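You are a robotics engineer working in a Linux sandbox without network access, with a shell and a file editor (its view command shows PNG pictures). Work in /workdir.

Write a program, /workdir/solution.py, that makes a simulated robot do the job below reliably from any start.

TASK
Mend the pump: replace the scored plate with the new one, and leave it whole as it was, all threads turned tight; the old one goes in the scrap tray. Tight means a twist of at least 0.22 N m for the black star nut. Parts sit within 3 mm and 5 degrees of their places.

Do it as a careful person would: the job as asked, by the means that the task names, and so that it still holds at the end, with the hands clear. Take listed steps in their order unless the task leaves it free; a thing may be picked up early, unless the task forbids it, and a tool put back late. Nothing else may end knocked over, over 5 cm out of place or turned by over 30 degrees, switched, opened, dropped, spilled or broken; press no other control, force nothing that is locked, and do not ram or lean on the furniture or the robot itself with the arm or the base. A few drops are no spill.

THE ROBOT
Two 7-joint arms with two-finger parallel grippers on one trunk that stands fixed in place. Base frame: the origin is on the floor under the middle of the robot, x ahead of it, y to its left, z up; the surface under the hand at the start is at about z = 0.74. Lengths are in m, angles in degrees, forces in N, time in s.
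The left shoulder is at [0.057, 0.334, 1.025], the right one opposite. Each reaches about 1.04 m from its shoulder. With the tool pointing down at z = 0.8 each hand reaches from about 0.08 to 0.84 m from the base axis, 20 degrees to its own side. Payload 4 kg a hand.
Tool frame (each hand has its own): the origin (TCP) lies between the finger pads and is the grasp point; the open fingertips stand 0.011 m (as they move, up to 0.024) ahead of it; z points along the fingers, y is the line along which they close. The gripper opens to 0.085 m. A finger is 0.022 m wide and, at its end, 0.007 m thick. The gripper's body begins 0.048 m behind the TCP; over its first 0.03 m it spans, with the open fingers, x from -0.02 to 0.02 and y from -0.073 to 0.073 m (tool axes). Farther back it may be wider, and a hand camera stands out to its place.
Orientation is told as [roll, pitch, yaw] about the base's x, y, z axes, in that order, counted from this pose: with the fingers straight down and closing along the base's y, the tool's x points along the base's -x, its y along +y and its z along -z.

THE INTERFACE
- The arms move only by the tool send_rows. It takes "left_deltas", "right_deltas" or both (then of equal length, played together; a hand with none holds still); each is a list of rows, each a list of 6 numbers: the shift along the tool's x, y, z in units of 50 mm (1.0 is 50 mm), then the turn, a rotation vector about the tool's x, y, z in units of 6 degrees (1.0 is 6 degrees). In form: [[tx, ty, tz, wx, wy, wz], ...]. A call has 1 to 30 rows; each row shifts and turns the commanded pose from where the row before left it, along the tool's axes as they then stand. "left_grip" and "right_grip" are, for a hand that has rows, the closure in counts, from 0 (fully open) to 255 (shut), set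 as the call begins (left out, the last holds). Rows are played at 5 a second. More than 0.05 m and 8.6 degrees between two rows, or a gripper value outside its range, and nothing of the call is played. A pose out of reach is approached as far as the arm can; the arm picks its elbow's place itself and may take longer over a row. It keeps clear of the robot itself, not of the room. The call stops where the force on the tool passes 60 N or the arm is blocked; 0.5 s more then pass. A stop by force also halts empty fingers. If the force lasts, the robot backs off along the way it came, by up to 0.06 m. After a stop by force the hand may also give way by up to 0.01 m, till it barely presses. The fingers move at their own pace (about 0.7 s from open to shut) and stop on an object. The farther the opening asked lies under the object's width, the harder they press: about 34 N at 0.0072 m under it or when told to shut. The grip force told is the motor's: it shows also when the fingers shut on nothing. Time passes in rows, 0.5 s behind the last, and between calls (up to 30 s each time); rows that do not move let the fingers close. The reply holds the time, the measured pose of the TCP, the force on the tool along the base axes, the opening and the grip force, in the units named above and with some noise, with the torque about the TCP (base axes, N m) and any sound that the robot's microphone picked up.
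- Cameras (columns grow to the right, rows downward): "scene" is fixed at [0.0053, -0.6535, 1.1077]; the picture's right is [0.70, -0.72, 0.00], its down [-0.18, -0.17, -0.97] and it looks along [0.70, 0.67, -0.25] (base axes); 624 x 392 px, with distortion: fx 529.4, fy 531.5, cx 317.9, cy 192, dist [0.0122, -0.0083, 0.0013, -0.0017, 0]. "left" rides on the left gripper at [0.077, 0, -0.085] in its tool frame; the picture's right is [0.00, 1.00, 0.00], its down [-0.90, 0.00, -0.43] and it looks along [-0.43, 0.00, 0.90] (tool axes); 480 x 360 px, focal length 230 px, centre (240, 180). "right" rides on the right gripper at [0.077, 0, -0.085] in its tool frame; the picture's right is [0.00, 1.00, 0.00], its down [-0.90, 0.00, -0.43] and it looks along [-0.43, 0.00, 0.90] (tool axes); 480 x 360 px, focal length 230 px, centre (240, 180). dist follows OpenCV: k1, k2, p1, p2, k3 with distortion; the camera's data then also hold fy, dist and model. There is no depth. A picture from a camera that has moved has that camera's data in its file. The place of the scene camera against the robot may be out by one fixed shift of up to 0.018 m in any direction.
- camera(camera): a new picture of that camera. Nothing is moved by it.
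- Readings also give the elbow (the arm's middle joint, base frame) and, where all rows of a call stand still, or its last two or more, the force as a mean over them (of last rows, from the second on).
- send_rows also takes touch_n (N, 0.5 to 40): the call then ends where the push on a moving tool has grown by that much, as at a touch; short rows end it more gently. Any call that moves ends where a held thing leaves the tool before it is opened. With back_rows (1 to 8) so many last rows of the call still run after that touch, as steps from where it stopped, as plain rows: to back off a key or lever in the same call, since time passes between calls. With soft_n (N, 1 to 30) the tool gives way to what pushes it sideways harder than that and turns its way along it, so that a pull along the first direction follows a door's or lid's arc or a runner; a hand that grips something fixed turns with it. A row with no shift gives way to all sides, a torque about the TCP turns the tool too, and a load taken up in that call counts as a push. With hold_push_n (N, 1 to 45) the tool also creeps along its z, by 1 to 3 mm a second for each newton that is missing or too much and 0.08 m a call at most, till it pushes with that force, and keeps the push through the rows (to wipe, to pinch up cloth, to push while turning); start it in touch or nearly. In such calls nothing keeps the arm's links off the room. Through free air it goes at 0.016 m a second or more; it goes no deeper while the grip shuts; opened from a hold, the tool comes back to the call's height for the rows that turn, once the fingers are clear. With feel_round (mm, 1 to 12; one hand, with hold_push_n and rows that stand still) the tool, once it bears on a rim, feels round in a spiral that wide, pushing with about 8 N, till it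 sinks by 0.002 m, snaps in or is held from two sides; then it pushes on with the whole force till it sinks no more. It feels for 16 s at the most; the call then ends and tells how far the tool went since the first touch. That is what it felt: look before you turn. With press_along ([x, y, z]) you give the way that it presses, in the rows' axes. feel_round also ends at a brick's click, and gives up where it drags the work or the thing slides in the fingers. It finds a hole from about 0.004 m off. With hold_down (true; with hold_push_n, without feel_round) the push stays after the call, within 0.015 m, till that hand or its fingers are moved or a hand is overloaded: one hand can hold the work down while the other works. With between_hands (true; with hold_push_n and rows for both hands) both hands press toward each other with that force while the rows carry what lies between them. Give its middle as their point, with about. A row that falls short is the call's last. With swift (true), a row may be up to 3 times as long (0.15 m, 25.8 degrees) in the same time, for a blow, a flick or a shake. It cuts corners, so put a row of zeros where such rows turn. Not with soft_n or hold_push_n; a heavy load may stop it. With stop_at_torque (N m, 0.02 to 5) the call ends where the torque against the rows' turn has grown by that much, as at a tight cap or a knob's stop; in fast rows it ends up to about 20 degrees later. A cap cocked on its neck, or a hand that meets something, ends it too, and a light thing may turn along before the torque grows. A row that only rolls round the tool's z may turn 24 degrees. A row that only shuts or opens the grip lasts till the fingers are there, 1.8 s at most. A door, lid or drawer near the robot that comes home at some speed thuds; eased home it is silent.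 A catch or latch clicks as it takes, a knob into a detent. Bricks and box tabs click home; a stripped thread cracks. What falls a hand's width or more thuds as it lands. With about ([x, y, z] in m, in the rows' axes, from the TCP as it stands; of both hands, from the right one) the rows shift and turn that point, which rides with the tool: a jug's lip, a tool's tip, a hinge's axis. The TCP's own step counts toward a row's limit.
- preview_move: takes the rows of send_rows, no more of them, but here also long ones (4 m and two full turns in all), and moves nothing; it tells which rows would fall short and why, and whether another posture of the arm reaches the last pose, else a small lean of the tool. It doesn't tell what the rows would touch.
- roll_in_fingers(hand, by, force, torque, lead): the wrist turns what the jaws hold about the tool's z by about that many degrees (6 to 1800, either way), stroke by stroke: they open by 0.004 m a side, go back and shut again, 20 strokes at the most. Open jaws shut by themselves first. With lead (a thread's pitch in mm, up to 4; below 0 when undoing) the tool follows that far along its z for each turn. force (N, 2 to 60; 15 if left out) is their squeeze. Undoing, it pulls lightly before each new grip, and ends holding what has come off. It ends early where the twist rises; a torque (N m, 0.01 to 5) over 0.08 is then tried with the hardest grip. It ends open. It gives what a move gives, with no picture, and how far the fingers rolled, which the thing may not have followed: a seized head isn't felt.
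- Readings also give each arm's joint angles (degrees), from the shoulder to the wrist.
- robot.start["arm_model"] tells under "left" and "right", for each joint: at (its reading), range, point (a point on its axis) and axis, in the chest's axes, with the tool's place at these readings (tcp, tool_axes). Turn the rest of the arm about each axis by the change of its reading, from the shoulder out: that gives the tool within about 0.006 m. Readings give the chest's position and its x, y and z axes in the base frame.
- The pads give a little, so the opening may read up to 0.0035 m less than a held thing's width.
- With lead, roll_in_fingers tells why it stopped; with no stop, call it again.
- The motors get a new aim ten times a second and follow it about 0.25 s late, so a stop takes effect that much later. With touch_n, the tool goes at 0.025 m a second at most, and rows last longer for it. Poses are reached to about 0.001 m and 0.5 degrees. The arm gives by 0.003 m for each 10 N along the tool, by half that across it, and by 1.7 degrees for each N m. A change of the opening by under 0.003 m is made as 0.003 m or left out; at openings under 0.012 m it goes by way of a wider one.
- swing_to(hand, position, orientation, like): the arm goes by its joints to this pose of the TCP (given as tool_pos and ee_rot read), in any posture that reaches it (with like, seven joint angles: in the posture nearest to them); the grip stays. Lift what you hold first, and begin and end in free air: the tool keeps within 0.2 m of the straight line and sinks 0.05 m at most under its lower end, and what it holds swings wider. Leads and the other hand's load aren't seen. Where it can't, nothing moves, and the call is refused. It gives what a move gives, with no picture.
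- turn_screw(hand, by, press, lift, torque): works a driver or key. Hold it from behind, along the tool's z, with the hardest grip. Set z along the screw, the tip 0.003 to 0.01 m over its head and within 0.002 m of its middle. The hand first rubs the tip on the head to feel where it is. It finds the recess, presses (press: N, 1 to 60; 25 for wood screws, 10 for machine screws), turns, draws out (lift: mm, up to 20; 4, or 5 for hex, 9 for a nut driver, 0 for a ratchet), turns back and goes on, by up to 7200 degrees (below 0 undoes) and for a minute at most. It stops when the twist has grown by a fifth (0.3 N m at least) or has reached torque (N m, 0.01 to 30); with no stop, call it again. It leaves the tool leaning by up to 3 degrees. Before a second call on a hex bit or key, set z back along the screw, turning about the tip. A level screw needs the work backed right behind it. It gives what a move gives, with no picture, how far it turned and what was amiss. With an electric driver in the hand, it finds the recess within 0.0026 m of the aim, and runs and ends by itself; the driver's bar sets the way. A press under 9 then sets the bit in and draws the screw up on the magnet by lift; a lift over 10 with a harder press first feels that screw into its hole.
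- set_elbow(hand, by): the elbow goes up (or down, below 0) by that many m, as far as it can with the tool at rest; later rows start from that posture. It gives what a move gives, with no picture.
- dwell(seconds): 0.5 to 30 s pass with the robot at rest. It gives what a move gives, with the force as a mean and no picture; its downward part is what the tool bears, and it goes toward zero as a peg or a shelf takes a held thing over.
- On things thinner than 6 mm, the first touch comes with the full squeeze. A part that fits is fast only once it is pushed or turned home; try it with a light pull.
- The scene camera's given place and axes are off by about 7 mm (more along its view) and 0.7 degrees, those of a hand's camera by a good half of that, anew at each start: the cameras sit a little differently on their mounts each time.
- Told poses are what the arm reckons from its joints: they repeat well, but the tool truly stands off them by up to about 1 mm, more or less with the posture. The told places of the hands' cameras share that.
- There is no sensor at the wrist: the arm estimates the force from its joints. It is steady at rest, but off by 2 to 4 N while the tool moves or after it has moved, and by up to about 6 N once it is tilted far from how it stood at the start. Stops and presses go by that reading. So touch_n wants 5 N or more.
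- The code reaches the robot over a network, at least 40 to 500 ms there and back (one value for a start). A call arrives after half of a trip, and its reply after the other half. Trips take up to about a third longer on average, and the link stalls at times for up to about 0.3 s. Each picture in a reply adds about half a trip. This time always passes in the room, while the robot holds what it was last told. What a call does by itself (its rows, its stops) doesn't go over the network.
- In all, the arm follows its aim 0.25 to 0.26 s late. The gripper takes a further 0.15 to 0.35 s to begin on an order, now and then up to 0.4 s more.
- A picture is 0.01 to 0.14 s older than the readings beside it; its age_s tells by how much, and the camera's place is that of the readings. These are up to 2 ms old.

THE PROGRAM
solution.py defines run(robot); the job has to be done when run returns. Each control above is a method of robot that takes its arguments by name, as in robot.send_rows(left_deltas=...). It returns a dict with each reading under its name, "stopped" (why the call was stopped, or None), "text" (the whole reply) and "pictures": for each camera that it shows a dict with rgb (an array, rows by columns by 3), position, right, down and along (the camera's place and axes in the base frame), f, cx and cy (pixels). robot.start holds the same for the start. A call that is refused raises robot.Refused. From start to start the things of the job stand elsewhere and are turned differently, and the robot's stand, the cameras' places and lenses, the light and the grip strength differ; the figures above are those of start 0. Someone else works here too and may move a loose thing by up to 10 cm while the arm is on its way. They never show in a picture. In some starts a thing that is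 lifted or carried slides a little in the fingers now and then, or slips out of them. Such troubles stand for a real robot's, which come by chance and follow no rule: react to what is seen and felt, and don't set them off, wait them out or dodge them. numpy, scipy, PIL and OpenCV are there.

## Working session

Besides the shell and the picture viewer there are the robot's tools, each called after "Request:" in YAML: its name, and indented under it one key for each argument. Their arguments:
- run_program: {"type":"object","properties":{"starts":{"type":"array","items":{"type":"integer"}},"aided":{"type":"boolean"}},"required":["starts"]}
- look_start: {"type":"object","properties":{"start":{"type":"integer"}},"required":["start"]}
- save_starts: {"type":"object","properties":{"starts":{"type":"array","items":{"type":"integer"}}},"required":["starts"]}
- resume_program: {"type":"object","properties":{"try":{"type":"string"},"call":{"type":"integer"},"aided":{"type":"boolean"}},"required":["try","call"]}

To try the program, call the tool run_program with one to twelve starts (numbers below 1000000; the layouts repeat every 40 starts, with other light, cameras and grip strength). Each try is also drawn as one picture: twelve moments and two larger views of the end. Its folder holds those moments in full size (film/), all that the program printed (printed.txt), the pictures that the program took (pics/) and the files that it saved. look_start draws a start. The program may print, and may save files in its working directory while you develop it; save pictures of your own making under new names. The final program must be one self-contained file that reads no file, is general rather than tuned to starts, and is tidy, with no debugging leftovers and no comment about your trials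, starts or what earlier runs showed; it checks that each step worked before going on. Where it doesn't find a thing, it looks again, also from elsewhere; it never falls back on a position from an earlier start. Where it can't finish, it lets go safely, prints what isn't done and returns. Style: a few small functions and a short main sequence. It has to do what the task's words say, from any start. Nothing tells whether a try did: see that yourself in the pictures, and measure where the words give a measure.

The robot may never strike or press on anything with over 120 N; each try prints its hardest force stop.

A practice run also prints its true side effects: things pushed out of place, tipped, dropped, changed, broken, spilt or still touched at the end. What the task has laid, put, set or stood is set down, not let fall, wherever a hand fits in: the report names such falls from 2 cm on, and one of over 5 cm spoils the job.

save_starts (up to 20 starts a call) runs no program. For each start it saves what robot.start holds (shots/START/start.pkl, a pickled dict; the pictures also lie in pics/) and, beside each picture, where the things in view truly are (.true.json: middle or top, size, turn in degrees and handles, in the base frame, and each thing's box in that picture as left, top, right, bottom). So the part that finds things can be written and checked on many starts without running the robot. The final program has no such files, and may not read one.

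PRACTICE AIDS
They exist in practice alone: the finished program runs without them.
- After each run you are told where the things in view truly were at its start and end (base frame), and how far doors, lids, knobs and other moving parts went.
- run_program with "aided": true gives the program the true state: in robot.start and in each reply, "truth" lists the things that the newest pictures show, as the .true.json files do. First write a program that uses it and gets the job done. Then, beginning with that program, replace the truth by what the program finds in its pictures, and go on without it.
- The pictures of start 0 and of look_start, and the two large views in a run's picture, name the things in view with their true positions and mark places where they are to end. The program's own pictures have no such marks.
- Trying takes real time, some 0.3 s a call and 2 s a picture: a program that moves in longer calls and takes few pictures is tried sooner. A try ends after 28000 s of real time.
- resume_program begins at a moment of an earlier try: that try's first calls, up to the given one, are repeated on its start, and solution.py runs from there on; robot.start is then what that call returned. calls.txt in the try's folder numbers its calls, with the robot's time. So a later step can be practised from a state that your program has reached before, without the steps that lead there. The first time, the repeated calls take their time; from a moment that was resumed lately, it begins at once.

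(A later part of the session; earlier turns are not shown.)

```bash
cd /workdir && cat build.sh && ls && cat x_strip.py
```

```text
#!/bin/bash
# ./build.sh [extra files appended]
cd /workdir; cat src/*.py > core.py; cat core.py "$@" > solution.py; python3 -c "import solution"
ba.pkl
ba.py
build.sh
core.py
dev.py
dev_drop.py
dev_inj.py
dev_nut.py
dev_nut2.py
dev_tip.py
dev_tour.py
dev_turn.py
dev_x.py
drops.txt
dv.py
ed.py
ev1.py
ev2.py
fing.py
geo.py
held.pkl
held_old.pkl
layouts.pkl
lg.sh
lib0.py
log.txt
mont.py
mt.py
old
pics
runs
shots
solution.py
src
start0
t1.py
t10.py
t11.py
t12.py
t13.py
t14.py
t15.py
t2.py
t20.py
t21.py
t3.py
t4.py
t5.py
t6.py
t7.py
t8.py
t9.py
t_held.py
t_held2.py
v
vis.py
x.py
x_sink.py
x_soft.py
x_strip.py
x_thread.py


def _run(robot):
    bench = Bench(robot)
    survey(bench)
    nut = bench.nuts[1]; arm = nut.arm
    tool = tool_for(arm, NUT, nut.pose)
    arm.open_to(0.048)
    bench.travel(arm, tool @ pose((0, 0, -HOVER)))
    arm.feel_to(tool)
    def yaw():
        arm.view()
        return [(t.get('yaw'), t['centre']) for t in DEV['truth'] if 'nut' in t['name'] and 'centre' in t and abs(t['centre'][1] - nut.pose[1, 3]) < 0.01]
    print('start', yaw())
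    for tq in (0.4, 0.55, 0.7, 1.0, 1.5):
        r = roll(arm, by=200, lead=1, force=20, torque=tq)
        print(tq, r[:50], arm.reply.get('fingers rolled'), arm.reply.get('heard'), yaw())
    arm.back_off(HOVER)
    clear_hands(bench)
```

```bash
cd /workdir && wc -l src/*.py && cat src/a_*.py src/b_*.py
```

```text
  121 src/a_geom.py
  186 src/b_vision.py
   45 src/c_hand.py
  155 src/d_arm.py
  383 src/e_bench.py
  348 src/f_skills.py
 1238 total
"""Mend the pump: strip it, scrap the scored plate, fit the new one and rebuild it.

Poses are 4x4 matrices in the base frame. A part's frame lies in the middle of its
top face, with x along its length and y the line along which it is gripped.
Lengths are in m, angles in degrees.
"""
from dataclasses import dataclass
from itertools import combinations, product

import cv2
import numpy as np
from numpy.linalg import inv, norm
from scipy.spatial.transform import Rotation

TABLE = 0.74


# ---------------------------------------------------------------- geometry

def pose(xyz=(0, 0, 0), yaw=0, pitch=0, roll=0):
    frame = np.eye(4)
    frame[:3, :3] = Rotation.from_euler("xyz", [roll, pitch, yaw], degrees=True).as_matrix()
    frame[:3, 3] = xyz
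    return frame


def twist(shift, rotvec):
    frame = pose(shift)
    frame[:3, :3] = Rotation.from_rotvec(rotvec).as_matrix()
    return frame


def apply(frame, points):
    return np.asarray(points) @ frame[:3, :3].T + frame[:3, 3]


def raised(frame, height):
    return pose((0, 0, height)) @ frame


def level(frame):
    return pose(frame[:3, 3], heading(frame))


def heading(frame):
    return np.degrees(np.arctan2(frame[1, 0], frame[0, 0]))


def tilt(frame):
    return np.degrees(np.arccos(min(1, abs(frame[2, 2]))))


def apart(a, b):
    return norm(a[:2, 3] - b[:2, 3])


def wrap(angle, period=360):
    return (angle + period / 2) % period - period / 2


DOWN = pose(pitch=180)


# ---------------------------------------------------------------- shapes of the things

ROUND = np.exp(1j * np.linspace(0, 2 * np.pi, 360, endpoint=False) + 1e-3j)


def star(radius, wave=0, lobes=0, at=0):
    return at + ROUND * (radius + wave * (ROUND ** lobes).real)


def oblong(length, width, corner):
    return (np.sign(ROUND.real) * (length / 2 - corner)
            + 1j * np.sign(ROUND.imag) * (width / 2 - corner) + corner * ROUND)


def edge(corners, spacing=0.002):
    """Evenly spaced points of a closed outline, each with its direction: rows of six."""
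    ring = np.append(corners, corners[0])
    way = np.append(0, np.cumsum(abs(np.diff(ring))))
    count = max(12, int(way[-1] / spacing))
    marks = (np.arange(count) + 0.5) * way[-1] / count
    at = np.interp(marks, way, ring)
    along = np.interp(marks + 1e-4, way, ring) - at
    along /= abs(along)
    return np.c_[at.real, at.imag, 0 * marks, along.real, along.imag, 0 * marks]


@dataclass(eq=False)
class Shape:
    width: float   # between the jaws
    height: float
    period: float  # the turn after which it looks the same
    outline: np.ndarray
    holes: list
    boss: float = 0  # how much of the height is a narrower stem underneath

    def __post_init__(self):
        self.rim = edge(self.outline)
        self.foot = self.rim - [0, 0, self.height - self.boss, 0, 0, 0]
        self.top = np.vstack([self.rim] + [edge(hole) for hole in self.holes])
        self.radius = abs(self.outline).max()
        self.core = (self.rim + self.foot)[::4, :3] * [0.35, 0.35, 0.5]

    def edges(self, eye):
        """The edges seen from a point of the part's frame: the top's, and the near foot."""
        facing = np.cross(eye - self.foot[:, :3], self.foot[:, 3:])[:, 2] > 0.15 * norm(eye)
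        return np.vstack([self.top if eye[2] > 0.2 * norm(eye) else self.rim[facing], self.foot[facing]])


SLAB = oblong(0.1236, 0.0536, 0.02)
STUD_HOLES = [star(0.0036, at=x) for x in (-0.05, 0.05)]
SHAFT_HOLES = [star(0.0074, at=x) for x in (-0.017, 0.017)]
CHAMBER = np.array([p for p in np.roll(star(0.0216, at=0.017), 180) if p.real > 0])
PLATE = Shape(0.054, 0.010, 180, SLAB, STUD_HOLES + SHAFT_HOLES)
HOUSING = Shape(0.054, 0.018, 180, SLAB, STUD_HOLES + [np.append(CHAMBER, -CHAMBER)])
COVER = Shape(0.054, 0.012, 180, SLAB, STUD_HOLES)
ROTOR = Shape(0.0313, 0.017, 90, star(0.0159, -0.0036, 4), [oblong(0.0099, 0.0099, 1e-4) * 1j ** 0.5])
NUT = Shape(0.0324, 0.016, 60, star(0.01618, 0.00174, 6), [star(0.0032)], boss=0.0055)
TRAY = Shape(0.11, 0.03, 180, oblong(0.1686, 0.1086, 0.01), [])


# ---------------------------------------------------------------- vision

# How freely a fit may shift a pose along, and turn it about, its own axes.
NUDGE = (0.001, 0.001, 1e-6, 1e-4, 1e-4, 1e-4)
FLAT = (0.003, 0.003, 1e-4, 0.01, 0.01, 10)
LEVEL = (0.003, 0.003, 0.002, 0.01, 0.01, 10)
FREE = (0.003, 0.003, 0.006, 10, 10, 10)
HELD = (0.003, 0.003, 0.004, 0.2, 3, 5)
GLARE = 0.3  # pixels by which bright faces may seem to grow


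def greenness(colours):
    return 2 - (colours[..., 0] + colours[..., 2] + 4) / (abs(colours[..., 1]) + 2)


class View:
    """A hand camera's picture, with the hand's pose and opening when it was taken."""

    def __init__(self, picture, tool, mount, gap):
        self.rgb = np.asarray(picture["rgb"], np.float32)
        self.focal, self.centre = picture["f"], np.array([picture["cx"], picture["cy"]])
        self.tool, self.eye, self.gap = tool, tool @ mount, gap
        smooth = cv2.blur(self.rgb, (1, 2))
        self.grain = max(2.0, np.median(norm(np.diff(smooth, axis=1), axis=2)))
        self.table_green = np.percentile(greenness(cv2.blur(self.rgb, (5, 5))), 75)

    def project(self, points):
        seen = apply(inv(self.eye), points)
        return seen[..., :2] / np.maximum(seen[..., 2:], 1e-3) * self.focal + self.centre

    def sample(self, pixels):
        pixels = pixels.astype(np.float32)
        return cv2.remap(self.rgb, pixels, None, cv2.INTER_CUBIC, borderMode=cv2.BORDER_REPLICATE)

    def colours(self, points):
        return self.sample(self.project(points)[None])[0]

    def is_table(self, colours):
        return greenness(colours) > self.table_green - 0.16

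    def facing(self, height):
        """The level plane at a height, with its origin where the camera looks."""
        return pose((*apply(self.eye, (0, -0.03, 0.3))[:2], height))

    def shows(self, points):
        """Which points lie in the picture and not behind the hand."""
        shown = (abs(self.project(points) - self.centre) < self.centre - 4).all(axis=-1)
        lens, local = apply(inv(self.tool), self.eye[:3, 3]), apply(inv(self.tool), points)
        for side in (0.0095, -0.0105):
            share = (lens[0] - side) / np.maximum(lens[0] - local[..., 0], 1e-6)
            _, y, z = np.moveaxis(lens + (local - lens) * share[..., None], -1, 0)
            hand = (z < -0.042) | (z < fingertip(self.gap) + 0.001) & (abs(y) > self.gap / 2 - 0.001)
            shown &= (share > 0.999) | ~hand
        return shown

    def nearest_edge(self, pixels, normals, reach):
        """How far along each normal the likeliest edge lies, how clear it is, and its step in brightness."""
        steps = np.arange(-reach - 1, reach + 1.1, 0.5)
        line = pixels[:, None] + steps[:, None] * normals[:, None]
        across = normals[:, None, ::-1] * [0.8, -0.8]
        left, middle, right = (self.sample(line + side * across) for side in (-1, 0, 1))
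        profile = (left + middle + right) / 3
        rise = profile[:, 2:] - profile[:, :-2]
        slope = norm(rise, axis=2)
        askew = abs((rise * (right - left)[:, 1:-1]).sum(axis=2)) / (1.6 * slope ** 2 + 1e-6)
        slope_ok = askew[:, 1:-1] < 0.5
        before, here, after, steps = slope[:, :-2], slope[:, 1:-1], slope[:, 2:], steps[2:-2]
        merit = slope_ok * (here >= np.maximum(before, after)) * np.sqrt(here) * np.exp(-0.5 * (steps / reach) ** 2)
        best = np.arange(len(pixels)), merit.argmax(axis=1)
        bend = np.minimum(before + after - 2 * here, -1e-6)
        offset = (steps + np.clip(0.25 * (before - after) / bend, -0.25, 0.25))[best]
        clear = np.clip(here[best] / (2 * self.grain) - 0.5, 0, 1)
        return offset, clear * (merit[best] > 0), np.tanh(rise[:, 1:-1].mean(axis=2)[best] / 60)


def edge_errors(view, edges, frame, reach):
    """Pixel errors of a model's edges, their weights, and their slopes by its pose and by glare."""
    points = edges[:, :3]
    pixels = view.project(apply(frame, points))
    flow = np.stack([view.project(apply(frame, points + step)) - pixels for step in 1e-5 * np.eye(3)], 2) / 1e-5
    along = np.einsum("nij,nj->ni", flow, edges[:, 3:])
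    normals = along[:, ::-1] * [1, -1] / (norm(along, axis=1, keepdims=True) + 1e-9)
    by_shift = np.einsum("ni,nij->nj", normals, flow)
    errors, clear, by_glare = view.nearest_edge(pixels, normals, reach)
    return errors, clear, np.c_[by_shift, np.cross(points, by_shift), by_glare]


def fit_edges(sights, frame, slack, reaches=(4, 3, 2, 1.5, 1.5)):
    """Move a model till its edges lie on those of the pictures.

    sights pairs each view with the model's edges; slack tells how freely the pose may
    shift and turn. Gives the pose and the share of the edges that were found.
    """
    stiffness = np.diag(1 / np.square([*slack[:3], *np.radians(slack[3:]), GLARE]))
    total = np.zeros(7)
    for reach in reaches:
        errors, clear, slopes = map(np.concatenate, zip(*(edge_errors(*s, frame, reach) for s in sights)))
        step = np.zeros(7)
        for _ in range(5):
            weights = clear / (1 + ((errors - slopes @ step) / (reach / 4)) ** 2)
            weighted = slopes.T * weights
            step = np.linalg.solve(weighted @ slopes + stiffness, weighted @ errors - stiffness @ total)
        frame = frame @ twist(step[:3], step[3:6])
        total[:6] += step[:6]
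    return frame, np.mean(clear * (abs(errors - slopes @ step) < 0.7))


def fit_shape(views, shape, frame, slack):
    """Fit a shape to views; the share found is that of the worst, and low if little shows."""
    sights, shown = [], []
    for view in views:
        edges = shape.edges((inv(frame) @ view.eye)[:3, 3])
        keep = view.shows(apply(frame, edges[:, :3]))
        if keep.mean() < 0.3:
            return frame, 0
        sights.append((view, edges[keep]))
        shown.append(min(1, keep.mean() / 0.6))
    frame, _ = fit_edges(sights, frame, slack)
    return frame, min(fit_edges([sight], frame, NUDGE, (2, 1.5))[1] * part for sight, part in zip(sights, shown))


def scan(view, shape, plane, extent, count=1):
    """The poses in a plane, within extent of its origin, where a shape's top matches best, with scores."""
    cell = max(0.001, extent / 200, shape.radius / 45)
    pad, half = int(shape.radius / cell) + 2, int(extent / cell)
    ticks = np.arange(-half - pad, half + pad + 1) * cell
    grid = apply(plane, np.dstack([*np.meshgrid(ticks, ticks), np.zeros((len(ticks),) * 2)]))
    flat = cv2.GaussianBlur(view.sample(view.project(grid)), (0, 0), 0.7)
    slant = ((np.gradient(flat, axis=1) + 1j * np.gradient(flat, axis=0)) ** 2).sum(axis=2)
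    slant *= view.shows(grid) / (abs(slant) + view.grain ** 2)
    slant = cv2.GaussianBlur(np.dstack([slant.real, slant.imag]).astype(np.float32), (0, 0), 0.8)
    turns = np.linspace(0, shape.period, int(np.radians(shape.period) * pad / 2.5), endpoint=False)
    points, normals = shape.top[:, :2] @ [1, 1j] / cell, shape.top[:, 3:5] @ [1j, -1]
    scores = []
    for spin in np.exp(1j * np.radians(turns)):
        at, doubled = np.round(points * spin) + pad * (1 + 1j), (normals * spin) ** 2
        stencil = np.zeros((2 * pad + 1, 2 * pad + 1, 2), np.float32)
        stencil[at.imag.astype(int), at.real.astype(int)] = np.c_[doubled.real, doubled.imag]
        scores.append(cv2.matchTemplate(slant, stencil, cv2.TM_CCORR))
    best, turn = np.max(scores, axis=0), turns[np.argmax(scores, axis=0)]
    found = []
    for _ in range(count):
        _, score, _, (column, row) = cv2.minMaxLoc(best)
        found.append((plane @ pose(((column - half) * cell, (row - half) * cell, 0), turn[row, column]), score))
        cv2.circle(best, (column, row), int(0.7 * pad), -1e9, -1)
    return found


def leaning_planes(middle, slope, eye, extent, rise):
    """Planes of one slope that fill a box round a point, and whose face an eye can see."""
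    sine, cosine = np.sin(np.radians(slope)), np.cos(np.radians(slope))
    span = extent * sine + rise * cosine
    for turn, shift in product(np.linspace(0, 360, 1 + int(18 * sine), endpoint=False), np.arange(-span, span, 0.011)):
        plane = pose(middle, turn, slope) @ pose((0, 0, shift))
        seen_from = (inv(plane) @ eye)[:3, 3]
        if seen_from[2] > 0.25 * norm(seen_from):
            yield plane


def on_table(view, shape, frame):
    """Whether most of a ring round a part has the table's green."""
    ring = apply(frame, shape.foot[:, :3] + (0.004 + shape.height) * np.cross(shape.rim[:, 3:], [0, 0, 1]))
    return np.mean(view.is_table(view.colours(ring)) & view.shows(ring)) > 0.5


def warmth(view, shape, frame):
    """The logarithm of red over blue on a part's top, just inside its rim."""
    inner = apply(frame, shape.rim[:, :3] + 0.003 * np.cross([0, 0, 1], shape.rim[:, 3:]))
    shown = view.shows(inner)
    red, _, blue = np.median(view.colours(inner[shown] if shown.any() else inner), axis=0)
    return np.log((abs(red) + 3) / (abs(blue) + 3))


def shows_boss(view, frame):
    """Whether the face of a nut that a view shows has the bright steel boss on it."""
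    boss, rim = (np.median(view.colours(apply(frame, edge(star(radius))[:, :3] + [0, 0, height])))
                 for radius, height in ((0.006, NUT.boss), (0.013, 0)))
    return boss > 1.5 * rim + 10


def slab_kind(views, frame):
    """Which of the parts with the same outline has the holes that are seen."""
    return max((PLATE, HOUSING, COVER),
               key=lambda shape: len(shape.top) * (fit_shape(views, shape, frame, LEVEL)[1] - 0.5))
```

```bash
cd /workdir && cat src/c_*.py src/d_*.py
```

```text
# ---------------------------------------------------------------- the hand's own shape

MOUNT = pose((0.077, 0, -0.085), pitch=-25.39) @ pose(yaw=90)


def fingertip(gap):
    """How far the fingertips stand ahead of the tool's origin at an opening."""
    swing = 0.635 - (0.0853 - gap) / 0.1144
    return 0.0101 + 0.0572 * (np.sqrt(1 - swing ** 2) - 0.773)


def pad_edges(gap):
    """The edges of both finger pads that the hand's camera sees against the table."""
    near, far, thick, long = 0.0093, -0.0102, 0.0075, 0.0371
    lines = [((near, 0.002, 0), (near, 0.005, 0), 4), ((0.0055, 0, 0), (-0.0065, 0, 0), 6),
             ((far, 0, -0.005), (far, 0, 0.003 - long), 16), ((near, thick, -0.002), (near, thick, -0.008), 5),
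             ((far, 0.0008, -long), (far, 0.0025, -long), 2)]
    edges = np.vstack([np.c_[np.linspace(a, b, n), np.tile(np.subtract(b, a), (n, 1))] for a, b, n in lines])
    edges += [0, gap / 2 - 0.0001, fingertip(gap), 0, 0, 0]
    return np.vstack([edges, edges * [1, -1, 1, 1, -1, 1]])


def hand_points(gap):
    """Points on the outside of the hand, in the tool's frame: fingers, body and camera."""
    half, tip = gap / 2, fingertip(gap)
    profile = [(0.011, half, tip), (0.011, half + 0.0075, tip), (0.011, half + 0.008, tip - 0.012),
               (0.013, half + 0.018, tip - 0.028), (0.014, half + 0.031, tip - 0.056),
               (0.02, 0.058 + half / 3, -0.085), (0.04, 0.043, -0.095), (0.05, 0.05, -0.17)]
    side = np.vstack([np.linspace(a, b, 4) for a, b in zip(profile, profile[1:])])
    body = np.vstack([side * [x, y, 1] for x in (-1, -0.4, 0.4, 1) for y in (-1, 1)])
    palm = product((-0.02, 0, 0.02), np.linspace(-0.04, 0.04, 7), [-0.048])
    camera = product((0.05, 0.075, 0.1), (-0.025, 0, 0.025), (-0.07, -0.12))
    return np.vstack([body, list(palm), list(camera)])


def fit_mount(shots):
    """The camera's true pose on the hand, from pictures of the fingers at known openings."""
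    sights = [(View(picture, pose(), MOUNT, gap), pad_edges(gap)) for picture, gap in shots]
    ticks = np.linspace(-0.012, 0.012, 9)
    fits = [fit_edges(sights, pose((0, y, z)), (0.01, 0.01, 0.01, 2, 2, 2), (6, 4, 3, 2, 1.5, 1.5))
            for y, z in product(ticks, ticks)]
    fingers, share = max(fits, key=lambda fit: fit[1])
    return inv(fingers) @ MOUNT, share


# ---------------------------------------------------------------- the arms

class Failed(Exception):
    """The job cannot be finished."""


class Lost(Exception):
    """A part is not where it was thought to be."""


class Arm:
    OPEN = 0.0853
    REACH = 0.731  # from the shoulder to the wrist
    WRIST = 0.31   # from the wrist to the tool's origin

    def __init__(self, robot, side):
        self.robot, self.side, self.reply = robot, side, robot.start
        self.sign = 1 if side == "left" else -1
        self.shoulder = np.array([0.057, 0.334 * self.sign, 1.025])
        self.rest = pose((0.36, 0.39 * self.sign, 0.87), 25 * self.sign) @ DOWN
        self.mount = MOUNT
        self.part = self.hold = None  # what the jaws hold, and its pose in the tool's frame

    def reading(self, name):
        return np.array(self.reply[f"{self.side}_{name}"], float)

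    @property
    def tool(self):
        return pose(self.reading("tool_pos"), *self.reading("ee_rot")[::-1]) @ DOWN

    @property
    def gap(self):
        return float(self.reading("finger_gap"))

    def stretch(self, tool):
        return norm(apply(tool, (0, 0, -self.WRIST)) - self.shoulder)

    def leaning(self, tool):
        """The pose with the wrist tipped toward the shoulder as far as the reach demands."""
        axis = tool[:3, :3].T @ np.cross(tool[:3, 3] - self.shoulder, [0, 0, 1])
        for angle in np.radians(np.arange(0, 35, 0.5)):
            leant = tool @ twist((0, 0, 0), axis / norm(axis) * angle)
            if self.stretch(leant) <= self.REACH:
                break
        return leant

    def numbers(self, tool, near):
        """A pose as x, y, z, its lean about x and y, and its yaw counted from near."""
        turn = Rotation.from_matrix((tool @ DOWN)[:3, :3])
        yaw = 2 * np.degrees(np.arctan2(*turn.as_quat()[2:]))
        lean = (turn * Rotation.from_euler("z", -yaw, degrees=True)).as_rotvec(degrees=True)
        return np.array([*tool[:3, 3], *lean[:2], near + wrap(yaw - near)])

    def line(self, goal, step):
        """Poses from here to a goal, turning the way that the last joint allows."""
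        start = self.numbers(self.tool, self.sign * (150 - self.reading("joint angles")[6]))
        end = self.numbers(goal, self.sign * 120)
        count = int(max(norm((end - start)[:3]) / step, norm((end - start)[3:]) / 7)) + 2
        return [twist(n[:3], np.radians([*n[3:5], 0])) @ pose(yaw=n[5]) @ DOWN for n in np.linspace(start, end, count)]

    def send(self, rows, **options):
        """Play rows; gives why they were stopped, if they were."""
        self.reply = self.robot.send_rows(**{f"{self.side}_deltas": rows}, **options)
        if self.part and self.gap < self.part.shape.width - 0.006:
            self.let_go(self.part.shape.width + 0.006)
            raise Lost("it slipped out of the fingers")
        return self.reply["stopped"]

    def follow(self, path, still=0, **options):
        rows = []
        for before, after in zip(path, path[1:]):
            step = inv(before) @ after
            row = np.r_[step[:3, 3] / 0.05, Rotation.from_matrix(step[:3, :3]).as_rotvec(degrees=True) / 6]
            pieces = int(max(norm(row[:3]) / 0.95, norm(row[3:]) / 1.4)) + 1
            rows += [(row / pieces).tolist()] * pieces
        rows += [[0.0] * 6] * still
        for first in range(0, len(rows), 30):
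            stopped = self.send(rows[first:first + 30], **options)
            if stopped:
                return stopped

    def move(self, goal, step=0.02, **options):
        return self.follow(self.line(goal, step), **options)

    def rise(self, height, step=0.01):
        self.move(self.leaning(raised(self.tool, height)), step)

    def feel_to(self, goal, force=8, **options):
        """Go slowly toward a goal until something is touched; gives the height left."""
        self.move(self.leaning(goal), 0.005, touch_n=force, **options)
        return (self.tool - goal)[2, 3]

    def back_off(self, way):
        self.move(self.leaning(self.tool @ pose((0, 0, -way))), 0.01)

    def point_down(self):
        """Draw back a hand that points sideways and turn it down, which brings its elbow in."""
        if tilt(self.tool) > 60:
            *place, _, _, yaw = self.numbers(self.tool @ pose((0, 0, -0.1)), 0)
            self.move(pose(place, yaw) @ DOWN)

    def elbow_out(self):
        """Whether the elbow has swung out sideways, where it would meet the room."""
        line = apply(self.tool, (0, 0, -self.WRIST)) - self.shoulder
        side = np.cross(line, [0, 0, 1])
        elbow = self.reading("elbow") - self.shoulder
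        return abs(elbow @ side) > 0.7 * elbow @ np.cross(side, line) / norm(line)

    def tuck_elbow(self):
        """Raise an elbow that is out, but not so far that it passes over the shoulder."""
        lift = min(0.3, 1.42 - self.reading("elbow")[2])
        if self.elbow_out() and lift > 0.01:
            self.reply = self.robot.set_elbow(hand=self.side, by=lift)

    def unwind(self):
        """Swing back into the usual posture, high over the bench, when a joint is at its end."""
        self.rise(max(0, 0.98 - self.tool[2, 3]))
        self.reply = self.robot.swing_to(hand=self.side, position=[0.52, 0.22 * self.sign, 1.0],
                                         orientation=[0, 0, 60 * self.sign], like=[0, 30, 0, 80, 0, 70, 90])

    def open_to(self, gap):
        counts = int(np.clip(255 * (1 - gap / self.OPEN), 0, 255))
        self.send([[0.0] * 6], **{f"{self.side}_grip": counts})

    def shut_on(self, part, hold):
        """Shut the jaws; tells whether they hold the part, and opens them a little if not."""
        self.open_to(0)
        if abs(self.gap - part.shape.width - 0.001) < 0.0045:
            self.part, self.hold = part, hold
        else:
            self.open_to(max(self.gap, part.shape.width) + 0.008)
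        return self.part is part

    def let_go(self, gap):
        if self.part:
            self.part.pose, self.part = self.tool @ self.hold, None
        self.open_to(gap)

    def picture(self):
        self.send([[0.0] * 6] * 2)
        return self.robot.camera(camera=self.side)["pictures"][self.side]

    def view(self):
        picture = self.picture()
        return View(picture, self.tool, self.mount, self.gap)

    def calibrate(self):
        shots = []
        for gap in (0.032, 0.054, self.OPEN):
            self.open_to(gap)
            shots.append((self.picture(), self.gap))
        self.mount, share = fit_mount(shots)
        return share > 0.7
```

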